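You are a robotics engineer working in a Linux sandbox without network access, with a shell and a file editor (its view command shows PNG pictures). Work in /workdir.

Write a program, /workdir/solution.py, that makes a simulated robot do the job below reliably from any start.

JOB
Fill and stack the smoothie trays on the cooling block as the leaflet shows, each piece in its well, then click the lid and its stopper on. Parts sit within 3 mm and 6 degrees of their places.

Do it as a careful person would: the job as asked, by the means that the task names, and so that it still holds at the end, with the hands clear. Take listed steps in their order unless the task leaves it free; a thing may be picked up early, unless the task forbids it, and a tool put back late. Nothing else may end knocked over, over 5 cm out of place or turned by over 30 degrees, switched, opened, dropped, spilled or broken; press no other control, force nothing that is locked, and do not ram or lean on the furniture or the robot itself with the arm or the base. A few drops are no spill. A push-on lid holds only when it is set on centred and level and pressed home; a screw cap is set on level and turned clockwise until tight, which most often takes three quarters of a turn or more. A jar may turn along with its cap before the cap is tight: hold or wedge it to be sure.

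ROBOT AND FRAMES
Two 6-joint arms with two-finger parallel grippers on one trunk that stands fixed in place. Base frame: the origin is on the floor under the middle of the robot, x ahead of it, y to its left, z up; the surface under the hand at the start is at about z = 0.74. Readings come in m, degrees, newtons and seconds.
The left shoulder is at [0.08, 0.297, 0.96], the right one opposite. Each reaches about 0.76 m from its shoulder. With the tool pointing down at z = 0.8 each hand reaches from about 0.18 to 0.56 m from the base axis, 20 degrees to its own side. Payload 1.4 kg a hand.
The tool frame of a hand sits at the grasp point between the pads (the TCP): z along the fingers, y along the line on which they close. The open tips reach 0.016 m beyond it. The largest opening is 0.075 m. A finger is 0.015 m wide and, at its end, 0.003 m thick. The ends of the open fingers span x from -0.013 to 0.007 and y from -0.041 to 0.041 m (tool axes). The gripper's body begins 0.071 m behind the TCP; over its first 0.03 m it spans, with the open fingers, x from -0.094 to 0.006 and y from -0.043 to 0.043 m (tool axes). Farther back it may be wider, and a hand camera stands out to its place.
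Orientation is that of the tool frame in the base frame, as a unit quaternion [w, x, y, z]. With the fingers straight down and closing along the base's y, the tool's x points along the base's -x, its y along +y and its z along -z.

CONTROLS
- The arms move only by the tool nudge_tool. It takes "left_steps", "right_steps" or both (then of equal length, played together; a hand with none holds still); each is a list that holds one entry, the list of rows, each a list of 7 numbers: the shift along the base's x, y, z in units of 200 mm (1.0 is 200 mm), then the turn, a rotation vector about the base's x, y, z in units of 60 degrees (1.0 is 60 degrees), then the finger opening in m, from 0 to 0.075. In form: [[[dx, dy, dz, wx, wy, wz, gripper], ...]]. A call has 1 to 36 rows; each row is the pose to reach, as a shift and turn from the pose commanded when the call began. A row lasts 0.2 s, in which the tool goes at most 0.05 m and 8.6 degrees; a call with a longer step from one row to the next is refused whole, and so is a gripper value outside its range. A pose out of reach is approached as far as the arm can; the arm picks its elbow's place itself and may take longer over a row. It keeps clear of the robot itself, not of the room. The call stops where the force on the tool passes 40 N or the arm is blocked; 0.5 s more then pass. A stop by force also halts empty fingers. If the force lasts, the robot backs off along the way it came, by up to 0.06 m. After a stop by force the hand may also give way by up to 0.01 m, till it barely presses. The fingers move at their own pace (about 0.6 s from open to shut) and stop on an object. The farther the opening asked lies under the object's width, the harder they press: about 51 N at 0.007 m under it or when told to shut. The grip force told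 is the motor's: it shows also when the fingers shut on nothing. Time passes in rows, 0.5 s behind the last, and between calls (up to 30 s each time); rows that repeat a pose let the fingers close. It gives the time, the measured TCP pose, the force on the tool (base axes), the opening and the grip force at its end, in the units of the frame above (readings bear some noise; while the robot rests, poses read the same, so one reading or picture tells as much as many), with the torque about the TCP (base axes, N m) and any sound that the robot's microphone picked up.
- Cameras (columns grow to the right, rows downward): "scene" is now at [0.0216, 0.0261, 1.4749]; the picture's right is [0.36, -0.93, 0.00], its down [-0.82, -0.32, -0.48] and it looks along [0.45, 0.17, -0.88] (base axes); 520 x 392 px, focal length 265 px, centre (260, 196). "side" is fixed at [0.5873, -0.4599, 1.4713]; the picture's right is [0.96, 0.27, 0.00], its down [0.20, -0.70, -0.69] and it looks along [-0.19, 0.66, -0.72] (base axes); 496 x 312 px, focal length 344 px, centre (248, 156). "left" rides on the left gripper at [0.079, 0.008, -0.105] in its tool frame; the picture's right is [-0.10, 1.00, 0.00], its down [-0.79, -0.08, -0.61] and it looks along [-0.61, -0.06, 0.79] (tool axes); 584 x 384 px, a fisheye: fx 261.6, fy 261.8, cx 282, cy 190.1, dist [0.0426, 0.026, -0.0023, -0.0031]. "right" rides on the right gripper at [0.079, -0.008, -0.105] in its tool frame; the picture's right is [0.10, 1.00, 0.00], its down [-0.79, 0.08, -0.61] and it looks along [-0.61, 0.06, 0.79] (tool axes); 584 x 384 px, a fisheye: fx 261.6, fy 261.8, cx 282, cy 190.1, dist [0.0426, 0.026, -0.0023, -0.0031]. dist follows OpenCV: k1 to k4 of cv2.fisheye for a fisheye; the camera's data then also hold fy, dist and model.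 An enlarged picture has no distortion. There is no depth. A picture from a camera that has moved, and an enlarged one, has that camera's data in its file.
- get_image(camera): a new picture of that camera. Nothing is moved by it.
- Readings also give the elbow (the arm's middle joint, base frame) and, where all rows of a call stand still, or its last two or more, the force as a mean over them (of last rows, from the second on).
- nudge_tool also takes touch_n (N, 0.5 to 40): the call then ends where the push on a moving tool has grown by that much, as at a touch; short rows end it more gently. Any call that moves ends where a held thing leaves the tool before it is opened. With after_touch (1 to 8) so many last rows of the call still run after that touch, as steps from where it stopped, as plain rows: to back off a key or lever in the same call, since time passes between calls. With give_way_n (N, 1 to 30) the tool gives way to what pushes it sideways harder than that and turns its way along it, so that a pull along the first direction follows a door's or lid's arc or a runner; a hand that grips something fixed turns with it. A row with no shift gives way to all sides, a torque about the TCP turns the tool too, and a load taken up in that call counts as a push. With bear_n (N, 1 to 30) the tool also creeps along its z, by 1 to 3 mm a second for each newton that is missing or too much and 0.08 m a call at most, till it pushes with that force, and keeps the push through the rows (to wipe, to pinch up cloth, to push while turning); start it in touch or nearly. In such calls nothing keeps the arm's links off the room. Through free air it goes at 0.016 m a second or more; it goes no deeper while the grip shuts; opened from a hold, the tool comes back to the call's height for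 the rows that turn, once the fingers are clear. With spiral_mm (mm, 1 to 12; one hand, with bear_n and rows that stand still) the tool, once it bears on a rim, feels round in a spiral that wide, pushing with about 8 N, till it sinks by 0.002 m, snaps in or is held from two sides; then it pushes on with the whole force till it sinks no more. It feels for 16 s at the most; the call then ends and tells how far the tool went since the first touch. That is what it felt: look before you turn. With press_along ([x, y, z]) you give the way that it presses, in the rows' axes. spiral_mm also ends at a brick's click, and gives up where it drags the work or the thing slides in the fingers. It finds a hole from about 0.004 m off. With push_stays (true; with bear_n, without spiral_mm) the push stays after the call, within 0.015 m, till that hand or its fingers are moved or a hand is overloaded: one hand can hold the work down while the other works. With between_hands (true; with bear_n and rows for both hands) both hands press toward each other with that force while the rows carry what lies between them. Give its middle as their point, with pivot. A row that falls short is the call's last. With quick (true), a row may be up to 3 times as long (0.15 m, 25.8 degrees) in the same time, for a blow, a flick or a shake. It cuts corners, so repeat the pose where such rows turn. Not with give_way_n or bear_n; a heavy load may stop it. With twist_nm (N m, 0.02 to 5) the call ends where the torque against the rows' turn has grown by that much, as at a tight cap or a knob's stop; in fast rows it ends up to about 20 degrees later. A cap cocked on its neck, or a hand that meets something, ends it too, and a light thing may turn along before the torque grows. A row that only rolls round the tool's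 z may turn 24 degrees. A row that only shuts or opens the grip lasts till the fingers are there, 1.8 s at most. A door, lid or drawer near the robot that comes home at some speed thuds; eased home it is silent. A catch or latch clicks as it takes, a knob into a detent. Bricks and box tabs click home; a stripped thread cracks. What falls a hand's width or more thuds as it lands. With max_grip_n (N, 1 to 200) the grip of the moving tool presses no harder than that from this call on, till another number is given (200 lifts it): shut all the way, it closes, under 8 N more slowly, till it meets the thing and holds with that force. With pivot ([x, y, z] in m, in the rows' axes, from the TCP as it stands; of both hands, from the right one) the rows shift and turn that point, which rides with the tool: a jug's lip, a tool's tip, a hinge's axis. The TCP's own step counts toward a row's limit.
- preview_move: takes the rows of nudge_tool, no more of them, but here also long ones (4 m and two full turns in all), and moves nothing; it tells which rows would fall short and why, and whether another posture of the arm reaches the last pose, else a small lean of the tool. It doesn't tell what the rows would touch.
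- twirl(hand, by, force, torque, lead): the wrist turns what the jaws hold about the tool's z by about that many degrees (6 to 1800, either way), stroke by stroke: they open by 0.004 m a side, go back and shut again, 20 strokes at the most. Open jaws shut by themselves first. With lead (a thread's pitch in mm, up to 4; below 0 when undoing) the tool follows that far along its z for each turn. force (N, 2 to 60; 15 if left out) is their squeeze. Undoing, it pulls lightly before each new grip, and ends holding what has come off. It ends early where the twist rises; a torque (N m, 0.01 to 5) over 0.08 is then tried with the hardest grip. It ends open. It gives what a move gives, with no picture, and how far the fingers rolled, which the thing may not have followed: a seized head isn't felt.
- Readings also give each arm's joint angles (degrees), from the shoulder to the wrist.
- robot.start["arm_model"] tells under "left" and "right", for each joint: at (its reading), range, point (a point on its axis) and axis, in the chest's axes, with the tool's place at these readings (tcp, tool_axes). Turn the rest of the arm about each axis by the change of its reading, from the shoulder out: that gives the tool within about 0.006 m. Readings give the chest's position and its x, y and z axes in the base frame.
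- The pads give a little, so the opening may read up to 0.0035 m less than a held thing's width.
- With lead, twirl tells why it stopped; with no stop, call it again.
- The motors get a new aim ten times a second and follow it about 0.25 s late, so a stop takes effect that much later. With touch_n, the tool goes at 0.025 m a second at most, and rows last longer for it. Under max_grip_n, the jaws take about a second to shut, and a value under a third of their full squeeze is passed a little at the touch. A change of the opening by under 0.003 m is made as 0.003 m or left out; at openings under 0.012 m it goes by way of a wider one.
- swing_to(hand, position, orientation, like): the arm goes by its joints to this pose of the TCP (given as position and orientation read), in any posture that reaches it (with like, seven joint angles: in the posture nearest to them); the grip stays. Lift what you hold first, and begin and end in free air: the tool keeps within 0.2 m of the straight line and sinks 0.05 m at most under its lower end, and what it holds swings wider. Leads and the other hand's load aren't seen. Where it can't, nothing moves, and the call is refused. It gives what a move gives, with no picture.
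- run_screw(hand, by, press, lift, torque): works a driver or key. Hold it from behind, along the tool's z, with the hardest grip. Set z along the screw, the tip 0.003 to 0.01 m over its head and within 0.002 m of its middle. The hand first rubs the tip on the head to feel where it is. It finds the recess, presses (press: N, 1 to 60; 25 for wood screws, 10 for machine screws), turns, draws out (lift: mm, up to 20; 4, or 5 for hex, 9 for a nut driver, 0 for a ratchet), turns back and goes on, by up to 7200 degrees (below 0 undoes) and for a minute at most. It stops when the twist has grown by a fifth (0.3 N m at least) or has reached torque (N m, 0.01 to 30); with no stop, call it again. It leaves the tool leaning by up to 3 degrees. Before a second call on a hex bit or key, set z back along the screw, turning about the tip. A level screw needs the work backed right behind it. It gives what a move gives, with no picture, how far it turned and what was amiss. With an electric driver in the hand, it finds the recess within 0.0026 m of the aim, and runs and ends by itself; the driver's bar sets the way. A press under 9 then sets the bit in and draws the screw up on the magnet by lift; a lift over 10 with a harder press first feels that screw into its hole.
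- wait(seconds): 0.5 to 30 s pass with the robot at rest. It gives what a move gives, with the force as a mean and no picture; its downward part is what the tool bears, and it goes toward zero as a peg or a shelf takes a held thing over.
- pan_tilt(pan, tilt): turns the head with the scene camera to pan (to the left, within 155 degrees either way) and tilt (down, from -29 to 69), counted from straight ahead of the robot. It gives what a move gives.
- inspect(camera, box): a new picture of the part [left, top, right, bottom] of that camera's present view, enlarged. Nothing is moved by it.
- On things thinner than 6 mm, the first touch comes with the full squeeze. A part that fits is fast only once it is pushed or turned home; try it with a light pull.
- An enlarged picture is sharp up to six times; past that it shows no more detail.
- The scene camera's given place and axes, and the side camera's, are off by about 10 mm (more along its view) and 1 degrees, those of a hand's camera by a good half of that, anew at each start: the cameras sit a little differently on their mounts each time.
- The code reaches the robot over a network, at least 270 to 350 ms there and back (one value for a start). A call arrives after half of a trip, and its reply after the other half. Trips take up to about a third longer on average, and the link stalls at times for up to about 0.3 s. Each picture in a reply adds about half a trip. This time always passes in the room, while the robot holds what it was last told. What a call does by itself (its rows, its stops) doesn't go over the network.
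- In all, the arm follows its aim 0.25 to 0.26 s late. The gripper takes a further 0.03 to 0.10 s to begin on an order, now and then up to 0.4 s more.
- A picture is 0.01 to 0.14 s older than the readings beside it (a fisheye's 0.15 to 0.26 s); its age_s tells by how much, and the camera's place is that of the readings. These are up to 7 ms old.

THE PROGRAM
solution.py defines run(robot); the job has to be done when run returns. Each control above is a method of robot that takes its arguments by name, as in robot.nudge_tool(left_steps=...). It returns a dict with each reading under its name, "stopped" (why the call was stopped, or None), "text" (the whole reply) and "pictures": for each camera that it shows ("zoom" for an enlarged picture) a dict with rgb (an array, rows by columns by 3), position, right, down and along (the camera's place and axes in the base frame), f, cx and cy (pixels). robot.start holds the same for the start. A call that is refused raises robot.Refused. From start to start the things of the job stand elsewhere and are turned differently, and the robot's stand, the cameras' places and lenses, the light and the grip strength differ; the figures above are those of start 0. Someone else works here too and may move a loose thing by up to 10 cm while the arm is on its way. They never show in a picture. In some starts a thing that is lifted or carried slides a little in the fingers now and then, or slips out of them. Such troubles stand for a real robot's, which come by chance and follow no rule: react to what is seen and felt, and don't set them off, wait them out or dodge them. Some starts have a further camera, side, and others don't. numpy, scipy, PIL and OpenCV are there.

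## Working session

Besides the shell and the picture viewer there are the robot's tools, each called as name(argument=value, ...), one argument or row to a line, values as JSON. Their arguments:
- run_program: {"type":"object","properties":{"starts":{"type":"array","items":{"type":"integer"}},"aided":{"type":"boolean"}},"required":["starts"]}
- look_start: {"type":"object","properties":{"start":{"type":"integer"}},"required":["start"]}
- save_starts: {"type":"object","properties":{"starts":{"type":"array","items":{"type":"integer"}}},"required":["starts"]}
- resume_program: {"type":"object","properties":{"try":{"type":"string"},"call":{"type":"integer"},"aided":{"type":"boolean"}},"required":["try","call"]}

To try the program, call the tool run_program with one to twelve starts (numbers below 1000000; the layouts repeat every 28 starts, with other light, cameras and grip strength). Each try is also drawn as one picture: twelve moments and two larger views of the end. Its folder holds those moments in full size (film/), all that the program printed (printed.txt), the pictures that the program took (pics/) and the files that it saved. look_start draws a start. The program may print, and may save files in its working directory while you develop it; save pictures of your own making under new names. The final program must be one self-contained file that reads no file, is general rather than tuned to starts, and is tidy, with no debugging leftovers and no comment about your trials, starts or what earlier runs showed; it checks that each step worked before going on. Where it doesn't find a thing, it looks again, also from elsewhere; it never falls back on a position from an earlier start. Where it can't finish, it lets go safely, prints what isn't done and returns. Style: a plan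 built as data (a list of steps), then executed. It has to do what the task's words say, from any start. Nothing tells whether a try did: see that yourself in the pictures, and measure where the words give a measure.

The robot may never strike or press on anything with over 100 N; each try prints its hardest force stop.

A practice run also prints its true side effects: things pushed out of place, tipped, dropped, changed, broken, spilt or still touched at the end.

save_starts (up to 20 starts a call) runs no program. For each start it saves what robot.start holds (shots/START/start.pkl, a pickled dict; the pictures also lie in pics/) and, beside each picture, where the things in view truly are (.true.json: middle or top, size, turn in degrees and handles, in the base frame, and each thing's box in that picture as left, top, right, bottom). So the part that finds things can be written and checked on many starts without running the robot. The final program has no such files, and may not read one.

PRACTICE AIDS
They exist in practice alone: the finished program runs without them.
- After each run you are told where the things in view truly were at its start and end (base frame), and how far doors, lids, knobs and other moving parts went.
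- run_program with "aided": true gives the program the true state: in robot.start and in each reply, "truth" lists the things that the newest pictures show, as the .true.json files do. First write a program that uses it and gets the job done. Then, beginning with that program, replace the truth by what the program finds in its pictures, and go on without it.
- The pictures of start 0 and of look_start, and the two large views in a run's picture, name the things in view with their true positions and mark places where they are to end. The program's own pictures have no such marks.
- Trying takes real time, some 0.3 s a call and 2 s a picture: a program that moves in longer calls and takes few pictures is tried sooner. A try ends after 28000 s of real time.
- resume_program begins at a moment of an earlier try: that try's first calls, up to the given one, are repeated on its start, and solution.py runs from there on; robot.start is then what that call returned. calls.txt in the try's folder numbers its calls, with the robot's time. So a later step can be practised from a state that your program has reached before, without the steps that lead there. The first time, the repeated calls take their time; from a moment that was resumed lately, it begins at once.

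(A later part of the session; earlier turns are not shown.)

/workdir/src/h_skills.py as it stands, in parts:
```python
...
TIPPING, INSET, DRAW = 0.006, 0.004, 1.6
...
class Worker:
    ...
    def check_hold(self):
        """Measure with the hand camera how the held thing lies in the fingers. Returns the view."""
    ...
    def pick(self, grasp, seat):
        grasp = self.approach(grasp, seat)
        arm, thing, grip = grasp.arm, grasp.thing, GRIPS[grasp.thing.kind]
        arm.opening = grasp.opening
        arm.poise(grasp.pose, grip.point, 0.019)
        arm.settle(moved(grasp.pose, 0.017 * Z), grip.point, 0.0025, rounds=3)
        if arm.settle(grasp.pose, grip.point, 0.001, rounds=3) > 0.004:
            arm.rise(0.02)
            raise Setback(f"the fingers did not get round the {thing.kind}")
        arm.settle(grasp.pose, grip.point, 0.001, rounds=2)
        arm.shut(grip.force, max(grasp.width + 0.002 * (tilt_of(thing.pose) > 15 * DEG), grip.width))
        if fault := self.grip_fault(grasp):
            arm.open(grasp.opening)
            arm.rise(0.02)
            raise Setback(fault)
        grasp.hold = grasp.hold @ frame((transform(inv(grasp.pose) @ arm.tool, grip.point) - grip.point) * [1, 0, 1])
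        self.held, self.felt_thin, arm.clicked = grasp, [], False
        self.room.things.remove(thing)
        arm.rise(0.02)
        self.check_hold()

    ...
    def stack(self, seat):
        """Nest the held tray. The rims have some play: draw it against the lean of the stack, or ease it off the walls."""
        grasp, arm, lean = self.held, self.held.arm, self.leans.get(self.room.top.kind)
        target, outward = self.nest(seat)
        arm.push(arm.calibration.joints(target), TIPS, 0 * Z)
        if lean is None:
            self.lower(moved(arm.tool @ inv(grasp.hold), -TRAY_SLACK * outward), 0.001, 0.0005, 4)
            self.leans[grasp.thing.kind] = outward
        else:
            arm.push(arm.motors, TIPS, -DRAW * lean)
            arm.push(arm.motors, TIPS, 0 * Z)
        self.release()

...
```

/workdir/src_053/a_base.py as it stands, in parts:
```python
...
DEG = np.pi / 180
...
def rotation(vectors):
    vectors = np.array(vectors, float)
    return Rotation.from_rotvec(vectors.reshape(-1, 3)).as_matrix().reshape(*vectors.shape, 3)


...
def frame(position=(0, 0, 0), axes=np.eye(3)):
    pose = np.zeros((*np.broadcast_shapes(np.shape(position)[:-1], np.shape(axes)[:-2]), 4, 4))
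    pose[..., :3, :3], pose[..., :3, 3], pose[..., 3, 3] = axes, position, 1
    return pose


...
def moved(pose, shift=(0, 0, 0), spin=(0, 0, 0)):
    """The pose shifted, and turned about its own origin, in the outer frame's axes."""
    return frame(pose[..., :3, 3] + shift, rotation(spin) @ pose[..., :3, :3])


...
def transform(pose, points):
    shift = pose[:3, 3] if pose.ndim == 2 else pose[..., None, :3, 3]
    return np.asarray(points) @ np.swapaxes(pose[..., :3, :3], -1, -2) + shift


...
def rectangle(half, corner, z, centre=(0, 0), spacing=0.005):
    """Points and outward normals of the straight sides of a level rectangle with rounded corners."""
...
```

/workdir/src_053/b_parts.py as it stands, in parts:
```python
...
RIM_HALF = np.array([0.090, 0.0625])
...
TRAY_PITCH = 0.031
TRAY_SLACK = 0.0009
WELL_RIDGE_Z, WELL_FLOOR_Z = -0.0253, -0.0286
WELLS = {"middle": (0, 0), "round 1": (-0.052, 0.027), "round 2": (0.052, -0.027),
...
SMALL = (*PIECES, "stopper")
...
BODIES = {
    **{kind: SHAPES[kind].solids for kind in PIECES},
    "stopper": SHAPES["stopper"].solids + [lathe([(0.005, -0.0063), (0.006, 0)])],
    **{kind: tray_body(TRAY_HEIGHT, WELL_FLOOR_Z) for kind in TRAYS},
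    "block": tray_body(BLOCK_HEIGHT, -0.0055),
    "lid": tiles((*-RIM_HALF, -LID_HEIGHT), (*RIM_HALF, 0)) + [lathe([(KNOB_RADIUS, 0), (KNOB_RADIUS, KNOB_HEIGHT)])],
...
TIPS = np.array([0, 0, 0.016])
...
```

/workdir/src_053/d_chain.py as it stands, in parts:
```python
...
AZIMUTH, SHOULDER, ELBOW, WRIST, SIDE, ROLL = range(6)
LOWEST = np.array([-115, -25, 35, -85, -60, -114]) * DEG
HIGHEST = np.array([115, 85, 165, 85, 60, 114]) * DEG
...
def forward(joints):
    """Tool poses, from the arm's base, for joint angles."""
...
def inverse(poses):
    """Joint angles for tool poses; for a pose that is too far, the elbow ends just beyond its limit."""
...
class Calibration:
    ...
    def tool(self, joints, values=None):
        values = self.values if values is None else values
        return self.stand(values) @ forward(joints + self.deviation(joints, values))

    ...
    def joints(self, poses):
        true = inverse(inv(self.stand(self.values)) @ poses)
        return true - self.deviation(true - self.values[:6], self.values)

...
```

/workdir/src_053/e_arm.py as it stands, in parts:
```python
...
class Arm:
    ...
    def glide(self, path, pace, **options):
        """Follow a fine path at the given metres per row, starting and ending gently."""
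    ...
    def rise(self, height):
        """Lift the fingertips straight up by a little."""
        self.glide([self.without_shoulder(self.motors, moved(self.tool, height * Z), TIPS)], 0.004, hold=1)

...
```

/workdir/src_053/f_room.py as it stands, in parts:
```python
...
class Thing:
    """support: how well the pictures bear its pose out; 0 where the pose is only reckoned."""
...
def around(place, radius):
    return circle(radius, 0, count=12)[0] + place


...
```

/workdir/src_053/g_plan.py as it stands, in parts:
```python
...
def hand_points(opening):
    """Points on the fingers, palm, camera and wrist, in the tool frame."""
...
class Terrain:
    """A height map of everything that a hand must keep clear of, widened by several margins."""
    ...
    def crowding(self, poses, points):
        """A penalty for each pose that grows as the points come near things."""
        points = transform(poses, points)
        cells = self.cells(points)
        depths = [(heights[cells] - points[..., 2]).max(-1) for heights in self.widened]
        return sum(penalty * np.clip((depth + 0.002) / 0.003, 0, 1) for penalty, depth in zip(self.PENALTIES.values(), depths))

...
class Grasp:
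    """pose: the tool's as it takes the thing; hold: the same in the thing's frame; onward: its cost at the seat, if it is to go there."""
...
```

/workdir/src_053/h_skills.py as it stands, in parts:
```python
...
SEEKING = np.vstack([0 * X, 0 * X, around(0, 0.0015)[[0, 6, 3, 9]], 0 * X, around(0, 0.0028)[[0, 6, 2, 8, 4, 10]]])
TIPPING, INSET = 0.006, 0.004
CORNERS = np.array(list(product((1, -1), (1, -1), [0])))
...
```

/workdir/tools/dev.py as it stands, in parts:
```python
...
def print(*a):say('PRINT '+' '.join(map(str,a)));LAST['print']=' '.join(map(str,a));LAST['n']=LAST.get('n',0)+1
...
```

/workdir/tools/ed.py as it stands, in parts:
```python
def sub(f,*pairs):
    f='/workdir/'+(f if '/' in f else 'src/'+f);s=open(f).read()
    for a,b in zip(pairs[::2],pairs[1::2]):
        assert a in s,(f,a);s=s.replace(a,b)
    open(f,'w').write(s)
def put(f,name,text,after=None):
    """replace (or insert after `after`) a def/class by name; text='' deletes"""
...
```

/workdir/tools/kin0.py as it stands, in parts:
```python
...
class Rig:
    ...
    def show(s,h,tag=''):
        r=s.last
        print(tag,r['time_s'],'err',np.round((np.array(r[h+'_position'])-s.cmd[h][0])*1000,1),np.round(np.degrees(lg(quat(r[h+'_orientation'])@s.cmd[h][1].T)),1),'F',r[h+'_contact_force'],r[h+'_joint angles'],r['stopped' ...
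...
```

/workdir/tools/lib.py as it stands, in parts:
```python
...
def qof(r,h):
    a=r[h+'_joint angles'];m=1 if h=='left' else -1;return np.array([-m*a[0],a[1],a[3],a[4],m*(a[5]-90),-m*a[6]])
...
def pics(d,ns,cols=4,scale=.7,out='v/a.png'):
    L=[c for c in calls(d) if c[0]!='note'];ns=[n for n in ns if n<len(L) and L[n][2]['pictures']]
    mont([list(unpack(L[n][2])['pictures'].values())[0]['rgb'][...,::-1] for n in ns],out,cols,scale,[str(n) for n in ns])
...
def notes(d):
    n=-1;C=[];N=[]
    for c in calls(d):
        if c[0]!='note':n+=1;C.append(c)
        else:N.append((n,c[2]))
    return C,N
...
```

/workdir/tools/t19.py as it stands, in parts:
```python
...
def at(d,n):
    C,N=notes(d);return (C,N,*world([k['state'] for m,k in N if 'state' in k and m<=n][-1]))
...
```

View /workdir/runs/054_start439/film.png

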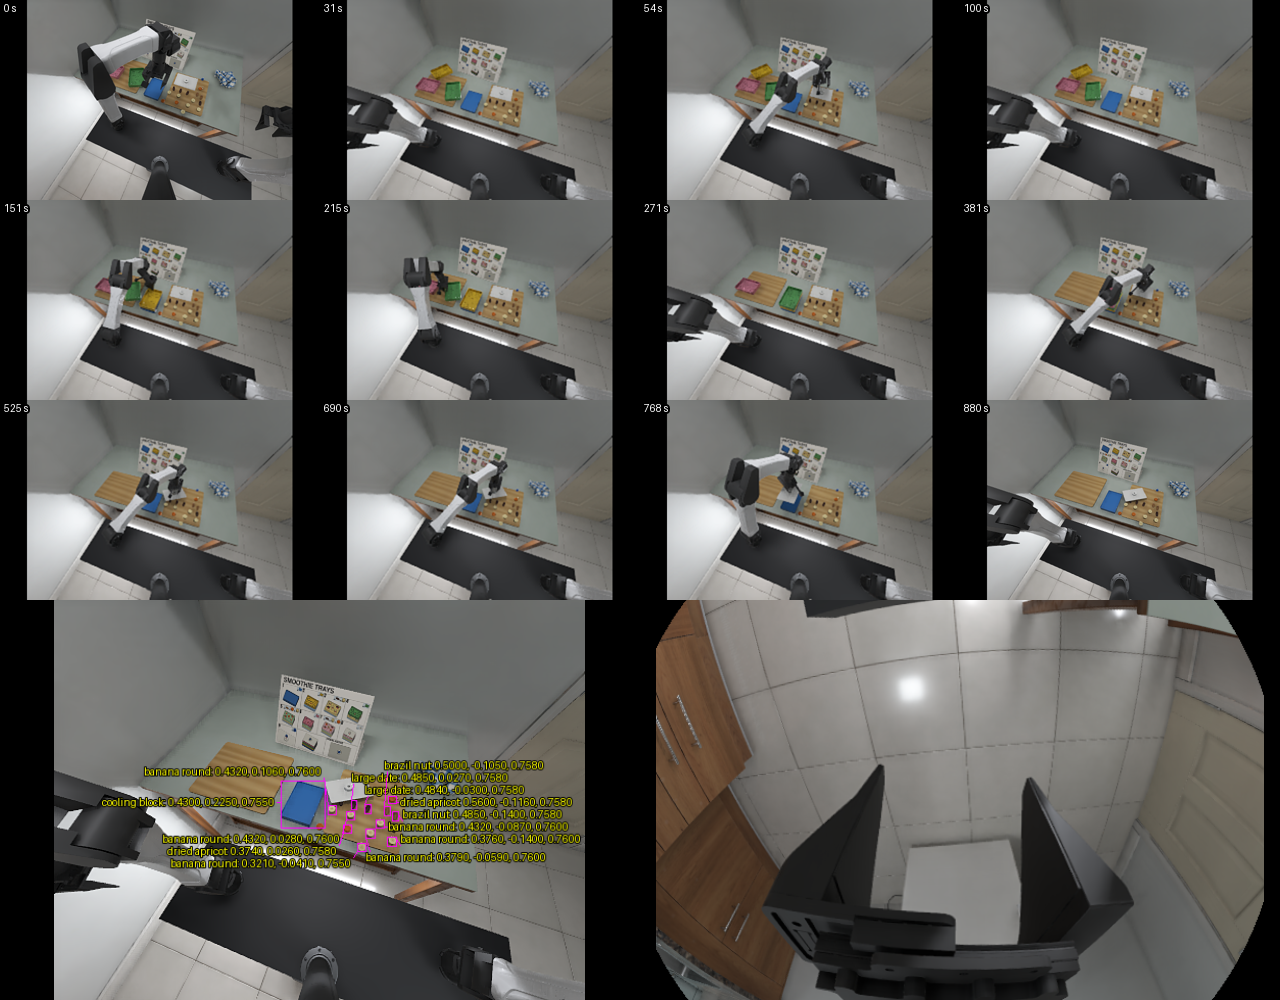

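```bash
cd /workdir; cat src/g_plan.py; cat src/d_chain.py
```

```text
# ---------------------------------------------------------------- keeping clear and choosing grips

def hand_points(opening):
    """Points on the fingers, palm, camera and wrist, in the tool frame."""
    rails = [[(row[x], side * (opening / 2 + row[y]), row[0]) for row in FINGER]
             for x, y, side in product((1, 2), (3, 4), (1, -1))]
    heights = np.array([0.016, 0.012, 0.007, 0.002, -0.004, -0.01, -0.017, -0.025, -0.034, -0.044, -0.051, -0.058])
    fingers = np.array([[np.interp(-heights, -FINGER[:, 0], column) for column in np.transpose(rail)] for rail in rails])
    fingers = np.concatenate([fingers, (fingers[2:4] + fingers[6:8]) / 2]).transpose(0, 2, 1).reshape(-1, 3)
    palm = list(product(np.linspace(-0.097, 0.01, 6), np.linspace(-0.05, 0.05, 5), [-0.053]))
    wrist = lathe([(0.032, -0.11), (0.035, -0.16), (0.05, -0.2)], 8) - TCP_ASIDE * X
    return np.vstack([fingers, palm, PALM, HAND_CAMERA, wrist, [(0.035, 0, -0.11)]])


class Terrain:
    """A height map of everything that a hand must keep clear of, widened by several margins."""

    CELL, CORNER, CELLS = 0.0015, np.array([0.1, -0.55]), (560, 960)
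    PENALTIES = {0.0015: 30, 0.003: 2.5, 0.006: 0.8, 0.012: 0.25}

    def __init__(self, room, without=None):
        self.heights, self.eye, self.relays = np.full(self.CELLS, TABLE_Z, np.float32), room.eye[:3, 3], room.relays
        solids = [PLATE] + [transform(pose, rectangle(half, 0.011, 0)[0]) for pose, half in room.boards]
        solids += [strip + room.board[:3, 3] for strip in LEAFLET]
        solids += [transform(thing.pose, solid) for thing in room.things if thing is not without for solid in BODIES[thing.kind]]
        for solid in sorted(solids, key=lambda solid: solid[:, 2].max()):
            outline = np.round((solid[:, :2] - self.CORNER) / self.CELL)[:, ::-1].astype(np.int32)
            cv2.fillConvexPoly(self.heights, cv2.convexHull(outline), float(max(solid[:, 2].max(), TABLE_Z)))
        self.widened = []
        for margin in self.PENALTIES:
            cells = round(margin / self.CELL)
            disc = norm(np.mgrid[-cells:cells + 1, -cells:cells + 1], axis=0) < cells - 0.2
            self.widened.append(cv2.dilate(self.heights, disc.astype(np.uint8)).ravel())

    def cells(self, points):
        cells = ((points[..., :2] - self.CORNER) / self.CELL + 0.5).astype(int).clip(0, np.subtract(self.CELLS, 1))
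        return cells @ [self.CELLS[1], 1]

    def crowding(self, poses, points):
        """A penalty for each pose that grows as the points come near things."""
        points = transform(poses, points)
        cells = self.cells(points)
        depths = [(heights[cells] - points[..., 2]).max(-1) for heights in self.widened]
        return sum(penalty * np.clip((depth + 0.002) / 0.003, 0, 1) for penalty, depth in zip(self.PENALTIES.values(), depths))

    def free_spots(self, spots, radius):
        """Those of some places that the head sees and around which the table or the board is bare, at that height."""
        cells = self.cells(spots[:, None] + np.vstack([around(0, reach) for reach in np.linspace(0, radius, 4)]))
        low, high = self.heights.ravel()[cells].min(1), self.widened[-1][cells].max(1)
        spots = np.c_[spots[:, :2], high][(high < low + 0.001) & (high < BOARD_Z + 0.001)]
        rays = spots + np.multiply.outer(np.linspace(0.01, 0.25, 25), self.eye - spots) + around(0, 0.012)[::3, None, None]
        return spots[(self.widened[-1][self.cells(rays)] < rays[..., 2]).all((0, 1))]

    def lift_needed(self, poses, points):
        points = transform(poses, points)
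        return (self.widened[-1][self.cells(points)] - points[..., 2]).max(-1)


Grip = namedtuple("Grip", "width opening force point")
GRIPS = {
    "banana": Grip(0.0302, 0.012, None, 0.0115 * Z),
    "apricot": Grip(0.031, 0.011, 4.0, 0.012 * Z),
    "date": Grip(0.0199, 0.012, None, 0.012 * Z),
    "nut": Grip(0.020, 0.011, 4.0, 0.012 * Z),
    "stopper": Grip(0.014, 0.016, 45, 0.011 * Z),
    "lid": Grip(2 * KNOB_RADIUS, 0.016, 45, 0.0105 * Z),
    **dict.fromkeys(TRAYS, Grip(WALL, 0.019, 45, 0.006 * Z)),
}
LONG_WIDTH, SLANT_WIDTH, FLANGE_WIDTH, OVER_RIDGE = 0.040, 0.0172, 0.022, 0.0025
STEEP, STEEPEST = 43 * DEG, 54 * DEG
LEAN_RANGE = (-26 * DEG, 40 * DEG)
RELAY_COST, CRAMPED_COST, BLOCKED_COST = 5.0, 16.0, 25.0
PRESSED = ("lid", "stopper")
HARD_TO_SEE_ON = {"banana": BOARD_Z, "nut": BOARD_Z, "lid": TABLE_Z}


def upright_lean(held):
    """How far the tool leans, camera side down, when a thing that it holds so is upright."""
    return np.arctan2(-held[:, 2, 0], -held[:, 2, 2])


def holds(thing, aside, over):
    """Ways to hold a thing from above: tool poses in its frame, the widths gripped and how much each is disliked."""
    kind, width = thing.kind, GRIPS[thing.kind].width
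    if kind in TRAYS:
        spots = [(level((along, side * (RIM_HALF[1] - WALL / 2), -0.009)), width, 250 * along ** 2)
                 for side in (1, -1) for along in (-0.06, -0.03, 0, 0.03, 0.06)]
        spots += [(level((side * (RIM_HALF[0] - WALL / 2), along, -0.009), np.pi / 2), width, 0.5 + 250 * along ** 2)
                  for side in (1, -1) for along in (-0.03, 0, 0.03)]
    elif kind in ROUND or kind == "lid":
        rings = {"stopper": [(0.0125, width, 0), (0.002, FLANGE_WIDTH, 4)], "lid": [(0.009, width, 0)]}.get(kind, [(0, width, 0)])
        spots = [(level(height * Z, yaw), *ring) for height, *ring in rings for yaw in np.arange(0, 180, 15) * DEG]
        spots += [(frame(SHAPES[kind].middle, thing.pose[:3, :3].T) @ turn(Z, yaw), FLANGE_WIDTH, 9)
                  for yaw in np.arange(0, 180, 15) * DEG if kind == "stopper" and tilt_of(thing.pose) > TOPPLED / 2]
    else:
        spots = [(np.eye(4), width, 0)] + [(turn(thing.pose[2, :3], yaw * DEG) @ turn(Z, np.pi / 2), LONG_WIDTH, 0.7 + yaw ** 2 / 56)
                                           for yaw in (0, -8, 8, -15, 15, -23, 23)]
        rolls = ((30, 3), (60, 1), (120, 1)) if tilt_of(thing.pose) > TOPPLED / 2 else ((0, 2), (16, 1), (24, 2))
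        spots = spots * (over < 0.004) + [(turn(X, way * roll * DEG), SLANT_WIDTH, dislike) for roll, dislike in rolls for way in (1, -1)]
    skews = np.array([0, -10, 10, -20, 20, -28, 28] if kind in TRAYS else [0, -8, 8] if kind in PIECES else [0]) * DEG
    index, half_turn, skew, lean = np.array(list(product(range(len(spots)), (0, np.pi), skews, np.arange(0, 360, 7.5) * DEG))).T
    places, widths, dislikes = (np.array(column)[index.astype(int)] for column in zip(*spots))
    axes = places @ turn(Z, half_turn)
    taken, held = (axes @ turn(X, angle) @ turn(Y, np.pi - lean) for angle in (skew, skew * (kind not in TRAYS)))
    up = (thing.pose @ taken)[:, 2]
    offset = frame(-GRIPS[kind].point + 0.004 * up[:, :1] * X - np.abs(up[:, 1:2]) * widths[:, None] * 0.3 * Z)
    if kind in PIECES and thing.place[2] > USUAL_TOP["block"] or kind == "stopper" and tilt_of(thing.pose) > TOPPLED:
        over = OVER_RIDGE + over / 2
    offset = offset @ frame(aside * X + over * up[:, :3])
    keep = -up[:, 2] > np.cos(STEEPEST)
    if kind == "stopper":
        keep &= (widths == FLANGE_WIDTH) | (np.abs(upright_lean(held) - 20 * DEG) < 78 * DEG)
    too_high = over + 0.012 * np.abs(up[:, 1]) * (thing.kind in LONG) > 0.009
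    dislikes = dislikes + (skew != 0) * 1.0 + 5 * np.abs(skew) + 5 * (-up[:, 2] < np.cos(STEEP)) + 15 * too_high
    return (taken @ offset)[keep], (held @ offset)[keep], widths[keep], dislikes[keep]


def pose_costs(arm, terrain, poses, opening):
    """How awkward each tool pose is: its lean, a stretched arm, nearness to limits and to things, and a blocked view."""
    joints = arm.calibration.joints(poses)
    margin = joint_margin(joints)
    costs = np.where(margin > 0, (tilt_of(poses) / (30 * DEG)) ** 2 + 3 * np.exp(-margin.clip(0) / (5 * DEG)), np.inf)
    sight = np.linspace(0.5 * TIPS, arm.calibration.mount[:3, 3], 12)[4:]
    reachable = np.isfinite(costs)
    _, first, back = np.unique(poses[reachable].round(4) + 0.0, axis=0, return_index=True, return_inverse=True)
    crowding = [terrain.crowding(batch, hand_points(opening)) + 0.25 * terrain.crowding(batch, sight)
                for batch in np.array_split(poses[reachable][first], len(first) // 500 + 1)]
    costs[reachable] += np.concatenate(crowding)[back.ravel()]
    as_read = transform(arm.calibration.base @ forward(joints[reachable]), np.vstack([PALM, HAND_CAMERA]))
    off_plate = (as_read[..., ::2] - [PLATE_EDGE, PLATE_TOP]).max(-1).min(-1)
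    costs[reachable] += BLOCKED_COST * ((0.024 - off_plate).clip(0) / 0.016) ** 2
    costs += 0.05 * joints[..., ROLL] ** 2 + 3.5 * np.exp((LOWEST - joints)[..., ELBOW] / (16 * DEG))
    costs += np.exp((joints - HIGHEST)[..., WRIST].clip(max=0) / (10 * DEG))
    return np.where(costs < BLOCKED_COST, costs, np.inf)


def turned_copies(kind, pose):
    """The poses in which a part looks the same."""
    return pose @ turn(Z, np.arange(0, 360, 15 if kind in ROUND else 180) * DEG)


@dataclass(eq=False)
class Grasp:
    """pose: the tool's as it takes the thing; hold: the same in the thing's frame; onward: its cost at the seat, if it is to go there."""
    cost: float
    arm: Arm
    thing: Thing
    pose: np.ndarray
    hold: np.ndarray
    width: float
    onward: float | None
    tries: int = 0

    @property
    def point(self):
        """Where the thing's origin is in the tool frame."""
        return inv(self.hold)[:3, 3]

    @property
    def opening(self):
        return self.width + GRIPS[self.thing.kind].opening

    @property
    def load(self):
        return transform(inv(self.hold), np.vstack(BODIES[self.thing.kind]))


def best_hold(shift, arm, terrain, thing, seat, failed, near=None, loyalty=1):
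    """The best way for an arm to take a thing: for carrying it to its seat if that can be, else for setting it down."""
    taken, held, widths, costs = holds(thing, *shift)
    poses, onward = thing.pose @ taken, np.full(len(taken), np.inf)
    for width in set(widths):
        rows = widths == width
        costs[rows] += pose_costs(arm, terrain, poses[rows], width + GRIPS[thing.kind].opening)
        rows &= costs < costs.min() + 12
        if rows.any() and seat is not None and not (thing.kind in PIECES and tilt_of(thing.pose) > TOPPLED):
            goals = turned_copies(thing.kind, seat) @ held[rows, None]
            onward[rows] = 1.5 * pose_costs(arm, terrain, goals, width + GRIPS[thing.kind].opening).min(1)
    relayed = any(norm(place - thing.place) < 0.03 for place, _ in terrain.relays)
    onward += (thing.kind in PRESSED) * (tilt_of(held) / (24 * DEG)) ** 4
    onward += np.select([widths == GRIPS[thing.kind].width, (widths == LONG_WIDTH) & relayed], [0, 8], np.inf)
    for pose in failed:
        shifts, spins = difference(poses, pose)
        costs += 1.5 * (norm(shifts, axis=1) < 0.02) * np.exp(-(norm(spins, axis=1) / (30 * DEG)) ** 2)
    if near is not None:
        shifts, spins = difference(poses, near)
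        costs += loyalty * (np.tanh(norm(shifts, axis=1) / 0.1) + np.tanh(norm(spins, axis=1) / (20 * DEG)))
    upright = upright_lean(held)
    relay = RELAY_COST + np.minimum(7 * np.abs(upright - upright.clip(*LEAN_RANGE)) + 12 * np.abs(held[:, 2, 1]), 11)
    passed_on = arm.side == "left" or relayed
    relay += np.inf if thing.kind in TRAYS else 2 * RELAY_COST * (passed_on and tilt_of(thing.pose) < 10 * DEG)
    best = np.argmin(costs + np.minimum(onward, relay))
    return Grasp(costs[best] + min(onward[best], relay[best]), arm, thing, poses[best], held[best], widths[best],
                 onward[best] if onward[best] < relay[best] else None)


def best_grasp(arm, terrain, thing, *terms):
    """The best grasp by a thing's middle or, where there is no room for that, a little beside or above it."""
    grasps = [best_hold((0, 0), arm, terrain, thing, *terms)]
    if thing.kind in SMALL and grasps[0].cost > CRAMPED_COST:
        shifts = list(product((0, 0.0035, -0.0035), (0, 0.003))) + [(0, 0.006), (0, 0.0085)] * (thing.kind in LONG)
        for shift in shifts[1:]:
            grasps.append(best_hold(shift, arm, terrain, thing, *terms))
            grasps[-1].cost += 1000 * norm(shift)
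    return min(grasps, key=lambda grasp: grasp.cost)


def relay_poses(grasp, room):
    """Poses in which a part can be set down for the left arm, upright or nearer to that, else as it lay; and their costs."""
    kind, up, terrain = grasp.thing.kind, grasp.thing.pose[2, :3], Terrain(room)
    size = SHAPES[kind].radius
    grid = np.array(list(product(np.arange(room.table_edge + 0.06 + size / 2, 0.52, 0.012), np.arange(-0.16, 0.3, 0.012), [0])))
    spots, costs = [], []
    for radius, cramped in ((0.032, 0), (0.02, 1), (0.01, 3)):
        free = terrain.free_spots(grid, radius + size / 2)
        awkward = sum(((norm((free - ARM_BASES[side])[:, :2], axis=1) - 0.43) / 0.08) ** 2 for side in {"left", grasp.arm.side})
        awkward = awkward + 1.5 * (np.abs(free[:, 2] - HARD_TO_SEE_ON.get(kind, 0)) < 0.005)
        awkward = awkward + 2 * np.exp((0.12 + size - norm((free - room.top.place)[:, :2], axis=1)) / 0.04)
        for index in np.argsort(awkward):
            if len(spots) < 5 + 2 * cramped and all(norm(free[index] - spot) > 0.03 for spot in spots):
                spots, costs = [*spots, free[index]], [*costs, awkward[index] + cramped]
    leans = [lean * DEG for lean in (0, 15, 30, 42, 60)[:4 if kind in ROUND else 5] if not lean or up[2] < np.cos((lean + 30) * DEG)]
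    leans += [np.arccos(up[2])] if up[2] < np.cos(15 * DEG) else []
    index, lean, yaw = np.reshape(list(product(range(len(spots)), leans, np.arange(0, 360, 15) * DEG)), (-1, 3)).T
    poses = turn(Z, yaw) @ turn(unit(np.cross(up, Z)), lean)
    poses[:, :3, 3] = np.reshape(spots, (-1, 3))[index.astype(int)] + drop_of(kind, poses)[:, None] * Z
    facing_the_arm = (unit((poses[:, :3, 3] - ARM_BASES["left"])[:, :2]) * poses[:, :2, 2]).sum(1) ** 2
    no_gain = (lean > 0) & (np.cos(lean) < up[2] + 0.01)
    unsteady = np.minimum((lean / (22 if kind in ROUND else 12) / DEG) ** 2, 6) + lean
    in_the_way = np.where(terrain.lift_needed(poses, np.vstack(BODIES[kind])) > 0.003, np.inf, 0)
    costs = np.array(costs)[index.astype(int)] + unsteady + 8 * no_gain + 2 * facing_the_arm + in_the_way
    return np.array([*poses, grasp.thing.pose]), np.r_[costs, BLOCKED_COST]


Step = namedtuple("Step", "action part onto well")


def seat_of(step, base):
    """Where a step's part belongs, for the pose of what it goes onto."""
    return well_seat(base, step.well, step.part) if step.well else base @ frame(RISE.get(step.part, KNOB_HEIGHT) * Z)
# ---------------------------------------------------------------- an arm's links

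# Joints: azimuth, shoulder, elbow, wrist, side, roll.
AZIMUTH, SHOULDER, ELBOW, WRIST, SIDE, ROLL = range(6)
LOWEST = np.array([-115, -25, 35, -85, -60, -114]) * DEG
HIGHEST = np.array([115, 85, 165, 85, 60, 114]) * DEG
SPARE = np.array([5, 5, 9, 2.3, 5, 3]) * DEG
ARM_BASES = {"left": (0.06, 0.3, 0.96), "right": (0.06, -0.3, 0.96)}
SHOULDER_OUT, UPPER_ARM, FOREARM, WRIST_LINK, HAND_LINK, TCP_ASIDE = 0.02, 0.264, 0.25224, 0.074, 0.1663, 0.044
FOREARM_BEND = 13.76 * DEG


def forward(joints):
    """Tool poses, from the arm's base, for joint angles."""
    azimuth, shoulder, elbow, wrist, side, roll = np.moveaxis(np.asarray(joints)[..., None], -2, 0)
    pitch = shoulder + elbow + wrist
    links = ((UPPER_ARM, shoulder), (FOREARM, shoulder + elbow - FOREARM_BEND), (WRIST_LINK, pitch))
    reach = SHOULDER_OUT * X + sum(length * (np.sin(angle) * X + np.cos(angle) * Z) for length, angle in links)
    swing = rotation(azimuth * Z)
    axes = swing @ rotation(pitch * Y) @ rotation(-side * X) @ rotation(roll * Z)
    return frame((swing @ reach[..., None])[..., 0] + axes @ [TCP_ASIDE, 0, HAND_LINK], axes)


def inverse(poses):
    """Joint angles for tool poses; for a pose that is too far, the elbow ends just beyond its limit."""
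    axes = poses[..., :3, :3]
    x, y, z = np.moveaxis(poses[..., :3, 3] - axes @ [TCP_ASIDE, 0, HAND_LINK], -1, 0)
    azimuth = np.arctan2(y, x)
    local = rotation(-azimuth[..., None] * Z) @ axes
    pitch = np.arctan2(local[..., 0, 2], local[..., 2, 2]) % (2 * np.pi)
    out, up = np.hypot(x, y) - SHOULDER_OUT - WRIST_LINK * np.sin(pitch), z - WRIST_LINK * np.cos(pitch)
    cosine = (out ** 2 + up ** 2 - UPPER_ARM ** 2 - FOREARM ** 2) / (2 * UPPER_ARM * FOREARM)
    cosine = cosine.clip(-1, np.cos(LOWEST[ELBOW] - FOREARM_BEND - DEG))
    bend = np.arccos(cosine)
    shoulder = np.arctan2(out, up) - np.arctan2(FOREARM * np.sin(bend), UPPER_ARM + FOREARM * cosine)
    elbow = bend + FOREARM_BEND
    return np.stack([azimuth, shoulder, elbow, pitch - shoulder - elbow, np.arcsin(local[..., 1, 2].clip(-1, 1)),
                     np.arctan2(local[..., 1, 0], local[..., 1, 1])], -1)


def joint_margin(joints):
    return np.minimum(joints - LOWEST, HIGHEST - joints).min(-1)


def raised(joints, heights):
    return inverse(moved(forward(joints), np.multiply.outer(heights, Z))).clip(LOWEST - DEG, HIGHEST + DEG)


def derivative(function, at, step=1e-5):
    here = function(at)
    return here, np.array([function(at + step * axis) - here for axis in np.eye(len(at))]).T / step


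class Calibration:
    """Where the tool and its camera truly are for given motor readings, refined by every sighting."""

    # Joint zeros, base shift, base tilt, camera turn about the fingertips, sag of five links.
    TYPICAL = np.r_[[0] * 9, np.array([0, -0.95, 0, 0, 0, 0.45, 0.2, 0.4, 0.73, 0.93]) * DEG]
    SPREAD = np.r_[np.array([1.3, 0.25, 0.25, 2.6, 1.6, 2.6]) * DEG, 0.010, 0.010, 0.002,
                   np.array([0.25, 0.3, 0.25, 0.6, 0.15, 0.15, 0.15, 0.2, 0.2, 0.2]) * DEG]
    SHIFT_PER_WRIST_ZERO = 0.26

    def __init__(self, base, mount):
        self.base, self.mount = frame(base), mount
        self.values, self.covariance = self.TYPICAL.copy(), np.diag(self.SPREAD ** 2)

    def stand(self, values):
        return moved(self.base, values[6:9] + self.SHIFT_PER_WRIST_ZERO * values[WRIST] * X, (*values[9:11], 0))

    @staticmethod
    def deviation(joints, values):
        _, shoulder, elbow, wrist, side, _ = np.moveaxis(joints, -1, 0)
        forearm, pitch, sag = np.sin(shoulder + elbow - FOREARM_BEND), shoulder + elbow + wrist, values[14:]
        return values[:6] + np.stack([0 * side, sag[0] * np.sin(shoulder) + sag[1] * forearm, sag[2] * forearm,
                                      sag[3] * np.sin(pitch), sag[4] * np.sin(side) * np.cos(pitch), 0 * side], -1)

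    def tool(self, joints, values=None):
        values = self.values if values is None else values
        return self.stand(values) @ forward(joints + self.deviation(joints, values))

    def camera(self, joints, values=None):
        values = self.values if values is None else values
        return self.tool(joints, values) @ frame(TIPS, rotation(values[11:14])) @ frame(-TIPS) @ self.mount

    def joints(self, poses):
        true = inverse(inv(self.stand(self.values)) @ poses)
        return true - self.deviation(true - self.values[:6], self.values)

    def learn(self, joints, seen, known, covariance):
        """Take in that a thing whose pose is known was seen so from the camera. False if that can't be."""
        def mismatch(values):
            return np.concatenate(difference(self.camera(joints, values) @ seen, known))

        values = self.values
        for _ in range(3):
            residual, jacobian = derivative(mismatch, values)
            residual = residual + jacobian @ (self.values - values)
            weight = inv(jacobian @ self.covariance @ jacobian.T + covariance)
            gain = self.covariance @ jacobian.T @ weight
            values = self.values - gain @ residual
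        if residual @ weight @ residual > 30:
            return False
        self.values, self.covariance = values, self.covariance - gain @ jacobian @ self.covariance
        return True
```

```bash
cd /workdir; tools/r <<'E'
from t19 import *
d='054_start439'
show(d,204,208);show(d,229,236)
C,N=notes(d)
for n in (207,234):
    r=np.array(C[n][1]['left_steps'][0]);print(n,C[n][2]['text'][:200]);print(np.c_[r[:,:3]*200,r[:,3:6]*60].round(0))
pics(d,[206,215,221,233,236,237],3,.8)
E
```

```text
204 l 10 d 0.0 0.0 0.0 | p 589.3 7.8 782.9 | q -28.2 67.3 48.8 30.7 -3.4 2.9 | F -0 -0 0 | g 37.1 39.9  
   # shut gap 37.1 force 39.9
205 l 9 d -0.6 -2.4 23.1 | p 590.7 6.3 809.5 | q -28.2 66.6 44.0 36.5 -3.5 2.9 | F -2 1 -1 | g 37.1 40.3  
206 inspect left
   # check_hold grey sup 0.74 d [-1.5 -0.2 0.2 0.0 -0.5 0.2]
207 l 21 d -170.3 218.1 120.6 | p 534.1 97.1 917.1 | q -24.1 44.4 58.0 55.3 11.4 -35.8 | F 0 -0 0 | g 0.0 44.3 stopped in row 9 (left hand): the held thing left the tool; the commanded pose is now the measured one 
   # PRINT lid on the pink tray: the left arm did not get there: stopped in row 9 (left hand): the held thing left the tool; the commanded pose is now the measured one
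208 l 6 d 0.0 0.0 0.0 | p 534.1 96.9 917.1 | q -24.1 44.4 58.0 55.3 11.4 -35.8 | F 1 0 0 | g 0.0 44.3  
229 l 6 d -3.4 -2.3 -8.4 | p 558.4 69.3 788.8 | q -22.8 66.1 46.3 48.9 -0.8 -22.4 | F 2 -1 1 | g 54.2 0.0  
   # settle 1 calls miss 0.9/1.0 off [-0.3 0.2 -1.3 -0.1 -0.1 -0.0]
230 l 2 d -0.4 -0.9 0.5 | p 558.3 69.0 788.9 | q -22.9 66.1 46.3 48.9 -0.8 -22.4 | F 1 -1 0 | g 54.2 0.1  
231 l 10 d 0.0 0.0 0.0 | p 559.6 68.8 791.7 | q -22.8 66.0 45.9 49.2 -0.8 -22.4 | F -0 1 -0 | g 37.1 40.2  
   # shut gap 37.1 force 40.2
232 l 9 d 0.9 -1.4 26.2 | p 561.5 67.5 818.7 | q -22.9 65.2 41.3 54.2 -0.8 -22.4 | F -3 0 -0 | g 37.1 41.1  
233 inspect left
   # check_hold grey sup 0.74 d [-1.5 -0.1 -1.1 0.1 0.1 0.6]
234 l 22 d -133.7 155.3 114.1 | p 425.8 217.2 923.5 | q -14.9 17.9 96.0 56.8 18.8 -70.7 | F 3 -1 1 | g 37.1 40.3  
235 swing_to 
   # carried to [428.1 227.3 866.8] yaw 178 tilt 0.1 lean 23
236 inspect left
   # check_hold grey sup 0.71 d [-0.1 0.2 0.4 -0.2 0.1 0.4]
207 time_s: 385.5
left_position: [0.5341, 0.0971, 0.9171]
left_orientation: [0.215, -0.119, 0.969, -0.011]
left_contact_force: [0.0, -0.2, 0.2]
left_torque: [-0.04, 0.03, 0.0]
left_finger_gap: 0.0
left_fi
[[   1.    7.   18.   -0.   -0.    3.]
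 [  -3.   13.   21.   -1.    1.    7.]
 [ -12.   22.   19.    0.    3.   11.]
 [ -22.   31.   18.    1.    6.   14.]
 [ -36.   49.   44.    2.    9.   21.]
 [ -40.   62.   85.    1.    8.   27.]
 [ -39.   72.  110.   -1.    7.   34.]
 [ -48.   86.  119.   -2.    7.   41.]
 [ -57.  101.  125.   -2.    7.   48.]
 [ -64.  115.  127.   -4.    7.   55.]
 [ -78.  132.  127.   -4.    7.   62.]
 [ -92.  149.  125.   -4.    6.   69.]
 [-108.  167.  124.   -4.    6.   76.]
 [-131.  187.  120.   -3.    5.   83.]
 [-151.  204.  119.   -3.    5.   88.]
 [-165.  215.  120.   -2.    4.   90.]
 [-170.  218.  121.   -2.    4.   90.]
 [-170.  218.  121.   -2.    4.   90.]
 [-170.  218.  121.   -2.    4.   90.]
 [-170.  218.  121.   -2.    4.   90.]
 [-170.  218.  121.   -2.    4.   90.]]
234 time_s: 444.2
left_position: [0.4258, 0.2172, 0.9235]
left_orientation: [0.17, -0.471, 0.863, 0.064]
left_contact_force: [2.9, -1.3, 1.0]
left_mean force: [2.97, -1.46, -0.14]
left_torque: [-0.04, 0.0
[[   2.   -1.   26.   -1.   -2.   -0.]
 [  -4.    2.   30.   -0.   -0.   -0.]
 [  -9.    4.   38.    0.    1.   -0.]
 [  -6.    2.   56.   -0.   -0.   -0.]
 [ -10.    4.   73.   -0.   -1.   -0.]
 [ -18.    8.   85.    0.    0.   -0.]
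 [ -24.   18.  100.    1.    1.    6.]
 [ -28.   29.  117.    2.    1.   12.]
 [ -23.   40.  127.    2.   -0.   19.]
 [ -11.   42.  133.    0.   -3.   23.]
 [   0.   44.  139.   -1.   -6.   26.]
 [ -20.   64.  131.    0.   -4.   33.]
 [ -39.   83.  127.    1.   -4.   40.]
 [ -58.  102.  122.    2.   -4.   46.]
 [ -80.  121.  118.    3.   -4.   53.]
 [-107.  140.  115.    5.   -3.   58.]
 [-125.  151.  114.    6.   -3.   60.]
 [-134.  155.  114.    6.   -3.   60.]
 [-134.  155.  114.    6.   -3.   60.]
 [-134.  155.  114.    6.   -3.   60.]
 [-134.  155.  114.    6.   -3.   60.]
 [-134.  155.  114.    6.   -3.   60.]]
```

```bash
cd /workdir
cat > tools/t44.py <<'E'
# tray offsets along the nesting corner direction (truth, mm)
from t19 import *
import re
R={}
for r in sys.argv[1:]:
  for d in sorted(glob.glob(f'runs/{r}*')):
    C,N=notes(d[5:]);out=None;s=''
    def tr(n):
        while not C[n][2].get('truth'):n-=1
        return {t['name'].split()[0]:np.array(t['centre'][:2])*1e3 for t in C[n][2]['truth'] if t['size'][0]>.15}
    for n,k in N:
        m=k.get('msg','')
        g=re.match(r'push \[(\S+) (\S+) -6.0\]',m)
        if g:out=np.array([float(g[1]),float(g[2])])
        g=re.match(r'nested True (\w+) tray d \[(\S+) (\S+)',m)
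        if g:
            b={'yellow':'cooling','green':'yellow','pink':'green'}[g[1]];T=tr(n)
            if b not in T:continue
            o=(T[g[1]]-T[b]);v=np.array([float(g[2]),float(g[3])]);R.setdefault(g[1],[]).append((o@out/2,v@out/2,o@[out[1],-out[0]]/2));s+=f' {g[1]} true {o@out/2:+.1f} seen {v@out/2:+.1f}'
            if g[1]=='pink':s+=f" total {T['pink']-T['cooling']}"
    print(d[9:],s)
for k,v in R.items():print(k,np.mean(v,0),np.std(v,0))
E
tools/r tools/t44.py 054; tools/r tools/grade.py 054
```

```text
start438  yellow true +0.9 seen +1.6 green true +0.7 seen +1.2 pink true +0.7 seen +1.4 total [-1.  2.]
start439  yellow true +0.5 seen +0.5 green true +0.0 seen +1.4 pink true +1.0 seen +0.7 total [-2.  2.]
start440  yellow true +1.0 seen +0.5 green true +0.5 seen +1.0 pink true +0.0 seen +0.6 total [-2.  1.]
start441  yellow true +0.5 seen +0.1 green true +0.5 seen -0.9 pink true +0.0 seen +0.5 total [-2. -1.]
start444  yellow true +0.6 seen +0.6 green true +0.0 seen +0.6 pink true +0.0 seen +1.2 total [-1.  0.]
start446  yellow true +0.0 seen +0.7 green true -0.7 seen +0.3 pink true +0.0 seen +1.5 total [-2.  1.]
start449  yellow true +0.5 seen +0.3 green true +0.0 seen +0.0 pink true +1.0 seen +2.0 total [-2. -2.]
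start455  yellow true +0.0 seen +1.9 green true +0.6 seen -0.3 pink true +0.0 seen -2.4 total [-1. -1.]
yellow [0.49 0.79 0.15] [0.35 0.6  0.34]
green [ 0.19  0.42 -0.19] [0.42 0.74 0.26]
pink [ 0.33  0.7  -0.06] [0.44 1.26 0.12]
054_start438 calls 325 t 632 snaps 2 thuds []
    324 left 0 
054_start439 calls 444 t 880 snaps 0 thuds [207, 234]
    207 lid on pink: (left hand): held thing left tool 
    237 lid on pink: pink is no longer where it was x13..433
    443 left 2 
054_start440 calls 286 t 538 snaps 2 thuds []
    285 left 0 
054_start441 calls 368 t 719 snaps 2 thuds []
    367 left 0 
054_start444 calls 333 t 684 snaps 2 thuds []
    332 left 0 
054_start446 calls 375 t 698 snaps 2 thuds []
    374 left 0 
054_start449 calls 295 t 576 snaps 2 thuds []
    294 left 0 
054_start455 calls 569 t 1084 snaps 2 thuds []
    416 lid on pink: fingers did not get round lid 
    568 left 0 
```

```bash
cd /workdir; cp src_053/h_skills.py src/h_skills.py; tools/r <<'E'
from ed import *
sub('b_parts.py','TRAY_SLACK = 0.0009\n','')
sub('h_skills.py','TIPPING, INSET = 0.006, 0.004','TIPPING, INSET, EASING = 0.006, 0.004, 0.0015','-TRAY_SLACK * outward','-EASING * outward')
put('d_chain.py','raised','''
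def shifted(joints, shifts):
    """Joint angles that shift the fingertips so; where the elbow or the wrist is at its end, the tool leans outward for it."""
    tips = moved(forward(joints) @ frame(TIPS), shifts)
    outward = -rotation(joints[..., AZIMUTH, None] * Z) @ Y
    for _ in range(60):
        found = inverse(tips @ frame(-TIPS))
        at_end = (found[..., ELBOW] < LOWEST[ELBOW] - 0.5 * DEG) | (found[..., WRIST] > HIGHEST[WRIST] + 0.5 * DEG)
        if not at_end.any():
            break
        tips = moved(tips, spin=at_end[..., None] * outward * 0.5 * DEG)
    return found.clip(LOWEST - DEG, HIGHEST + DEG)


def raised(joints, heights):
    return shifted(joints, np.multiply.outer(heights, Z))
''')
E
grep -n "raised(" src/*.py; tools/r <<'E'
from lib import *
old=lambda j,h:inverse(moved(forward(j),np.multiply.outer(h,Z))).clip(LOWEST-DEG,HIGHEST+DEG)
for q in ([-22.9,65.2,41.3,54.2,-.8,-22.4],[-28,66.6,44,36.5,-3.5,3],[0,20,95,70,5,10],[10,70,36,30,10,0],[0,0,110,80,0,0],[110,5,100,75,0,0],[0,33,85,62,0,0]):
    q=np.array(q)*DEG;h=np.array([0,.02,.04,.08,.12,.16]);t0=time.time();n=raised(q,h);dt=time.time()-t0
    for J in (old(q,h),n):
        d=transform(forward(J),TIPS[None])[:,0]-transform(forward(q),TIPS);print((norm(d[:,:2],axis=1)*1e3).round(0),(d[:,2]*1e3).round(0),((J-q)[:,1:4].sum(1)/DEG).round(0),end=' | ')
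    print(f'{dt*1e3:.0f}ms')
E
```

```text
src/d_chain.py:58:def raised(joints, heights):
src/h_skills.py:65:            lift += (terrain.lift_needed(arm.calibration.tool(raised(line, lift)), points) + clearance).clip(0)
src/h_skills.py:68:        path = [raised(line[0], np.linspace(0, lift[0], 8)), raised(line, lift), raised(goal, np.linspace(lift[-1], 0, 8))]
src/h_skills.py:74:        self.travel(arm, raised(arm.calibration.joints(pose), HOVER), Terrain(self.room), load)
src/h_skills.py:123:        self.travel(arm, raised(joints, max(lift, 0)), terrain, [grasp.load])
src/h_skills.py:430:                self.travel(arm, raised(self.vantage(arm, place, 0), 0.13), Terrain(room))
[ 0.  0.  2. 14. 27. 42.] [ -0.  20.  39.  75. 108. 138.] [-0. -0. -0. -0. -0. -0.] | [0. 0. 0. 0. 0. 0.] [ -0.  20.  40.  80. 120. 160.] [ -0.  -0.  -1.  -4.  -7. -11.] | 2ms
[ 0.  0.  0.  8. 20. 34.] [ -0.  20.  40.  78. 112. 144.] [-0. -0. -0. -0. -0. -0.] | [0. 0. 0. 0. 0. 0.] [ -0.  20.  40.  80. 120. 160.] [-0. -0. -0. -2. -5. -9.] | 1ms
[  0.   0.   0.   9.  54. 108.] [ -0.  20.  40.  78. 112. 155.] [ -0.  -0.  -0.  -2. -12. -24.] | [0. 0. 0. 0. 0. 0.] [ -0.  20.  40.  80. 120. 160.] [ -0.  -0.  -0.  -3. -12. -20.] | 3ms
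[ 0.  2.  6. 16. 28. 42.] [ -0.  20.  39.  75. 109. 140.] [-0. -0. -0. -0. -0. -0.] | [0. 0. 0. 0. 0. 0.] [  0.  20.  40.  80. 120. 160.] [ -0.  -1.  -2.  -5.  -8. -11.] | 2ms
[  0.   0.  13.  54.  98. 146.] [ -0.  20.  36.  67. 105. 151.] [ -0.  -0.  -3. -12. -22. -33.] | [ 0.  0.  0.  0.  1. 40.] [ -0.  20.  40.  80. 120. 170.] [ -0.  -0.  -6. -19. -30. -39.] | 5ms
[  0.   0.   0.  35.  83. 143.] [ -0.  20.  40.  76. 119. 176.] [  0.  -0.  -0.  -8. -18. -32.] | [0. 0. 0. 0. 0. 0.] [ -0.  20.  40.  80. 120. 160.] [  0.  -0.  -0.  -9. -19. -28.] | 4ms
[ 0.  0.  0.  0. 15. 73.] [ -0.  20.  40.  80. 118. 158.] [ -0.  -0.  -0.   0.  -3. -16.] | [0. 0. 0. 0. 0. 0.] [ -0.  20.  40.  80. 120. 160.] [ -0.  -0.  -0.   0.  -2. -10.] | 2ms
```

```bash
cd /workdir; tools/r <<'E'
from ed import *
put('d_chain.py','shifted','''
def shifted(joints, shifts):
    """Joint angles that shift the fingertips so; where the elbow or the wrist is at its end, the tool leans outward for it."""
    tips, outward = moved(forward(joints) @ frame(TIPS), shifts), -rotation(joints[..., AZIMUTH, None] * Z) @ Y

    def leaning(angles):
        return inverse(moved(tips, spin=angles[..., None] * outward) @ frame(-TIPS))

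    lean = np.zeros(tips.shape[:-2])
    for step in 20 * DEG / 2 ** np.arange(10):
        found = leaning(lean + step)
        lean += step * (np.maximum(LOWEST[ELBOW] - found[..., ELBOW], found[..., WRIST] - HIGHEST[WRIST]) > 0.5 * DEG)
    return leaning(lean).clip(LOWEST - DEG, HIGHEST + DEG)
''')
put('g_plan.py','load','''
    def load(self):
        """Points on the thing in the tool frame, set close along the lower edge of a tray or the lid."""
        points = np.vstack(BODIES[self.thing.kind])
        if self.thing.kind not in SMALL:
            points = np.vstack([points, rectangle(RIM_HALF, 0, points[:, 2].min(), spacing=0.008)[0]])
        return transform(inv(self.hold), points)
''')
put('h_skills.py','draw_clear','''
    def draw_clear(self):
        """Draw the held tray or lid away from anything that stands so close that it could be caught on the way up."""
        grasp, arm, shifts = self.held, self.held.arm, np.vstack([0 * X, around(0, 0.012), around(0, 0.025)])
        joints, points = shifted(arm.motors, shifts), np.vstack([hand_points(arm.gap), grasp.load])
        best = np.argmin(Terrain(self.room).crowding(arm.calibration.tool(joints), points) + 5 * norm(shifts, axis=1))
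        if best:
            grasp.pose, grasp.thing.pose = moved(grasp.pose, shifts[best]), moved(grasp.thing.pose, shifts[best])
            arm.glide([joints[best]], 0.005)
''',after='pick')
sub('h_skills.py','''        arm.rise(0.02)
        self.check_hold()
''','''        arm.rise(0.02)
        if thing.kind not in SMALL:
            self.draw_clear()
        self.check_hold()
''')
E
tools/r tools/lint.py; tools/r <<'E'
from t19 import *
for q in ([-22.9,65.2,41.3,54.2,-.8,-22.4],[0,20,95,70,5,10],[10,70,36,30,10,0],[0,0,110,80,0,0],[0,33,85,62,0,0]):
    q=np.array(q)*DEG;h=np.array([0,.02,.04,.08,.12,.16]);J=raised(q,h)
    d=transform(forward(J),TIPS[None])[:,0]-transform(forward(q),TIPS);print((norm(d[:,:2],axis=1)*1e3).round(1),(d[:,2]*1e3).round(0),((J-q)[:,1:4].sum(1)/DEG).round(1),J[:,2]/DEG,raised(q,.04).shape,raised(J,h).shape)
# replay the situation of 054_439 call 233
C,N,room,arms=at('054_start439',218);st=[k['state'] for m,k in N if 'state' in k and m==235][0]
side,kind,tp,pose,hold,width,on=st['held'];room.things=[t for t in room.things if t.kind!='lid'];room.misalignment=st['room']['misalignment']
g=Grasp(0,arms[0],Thing(kind,tp),pose,hold,width,on);q=qof(C[232][2],'left')*DEG
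sh=np.vstack([0*X,around(0,.012),around(0,.025)]);J=shifted(q,sh);pts=np.vstack([hand_points(.037),g.load])
c=Terrain(room).crowding(arms[0].calibration.tool(J),pts)+5*norm(sh,axis=1);print(c,sh[c.argmin()]*1e3)
E
```

```text
undefined top self
unused {'SIDE'}
[0. 0. 0. 0. 0. 0.] [ -0.  20.  40.  80. 120. 160.] [ -0.   -0.   -0.6  -3.4  -6.8 -10.8] [41.3  36.93 34.3  34.46 34.47 34.29] (6,) (6, 6)
[0. 0. 0. 0. 0. 0.] [ -0.  20.  40.  80. 120. 160.] [ -0.   -0.   -0.   -2.3 -11.1 -19.8] [95.   91.34 87.27 80.2  78.55 75.6 ] (6,) (6, 6)
[0. 0. 0. 0. 0. 0.] [  0.  20.  40.  80. 120. 160.] [ -0.   -0.5  -1.6  -4.1  -7.2 -10.8] [36.   34.45 34.4  34.33 34.45 34.33] (6,) (6, 6)
[0.  0.  0.  0.  0.  3.3] [ -0.  20.  40.  80. 120. 156.] [ -0.   -0.   -5.5 -18.7 -30.4 -38.7] [110.   105.74 104.31 101.66  97.36  91.31] (6,) (6, 6)
[0. 0. 0. 0. 0. 0.] [ -0.  20.  40.  80. 120. 160.] [-0.  -0.  -0.   0.  -2.5 -9.6] [85.   81.89 78.33 69.63 62.43 61.17] (6,) (6, 6)
[ 0.    0.06  0.06  0.31  1.11  1.11  1.11  0.31  0.06  0.06  0.06  0.06  0.06  0.38  0.37  3.67 33.67 33.67 33.67 33.67  0.12  0.12  0.12  0.12  0.12] [0. 0. 0.]
```

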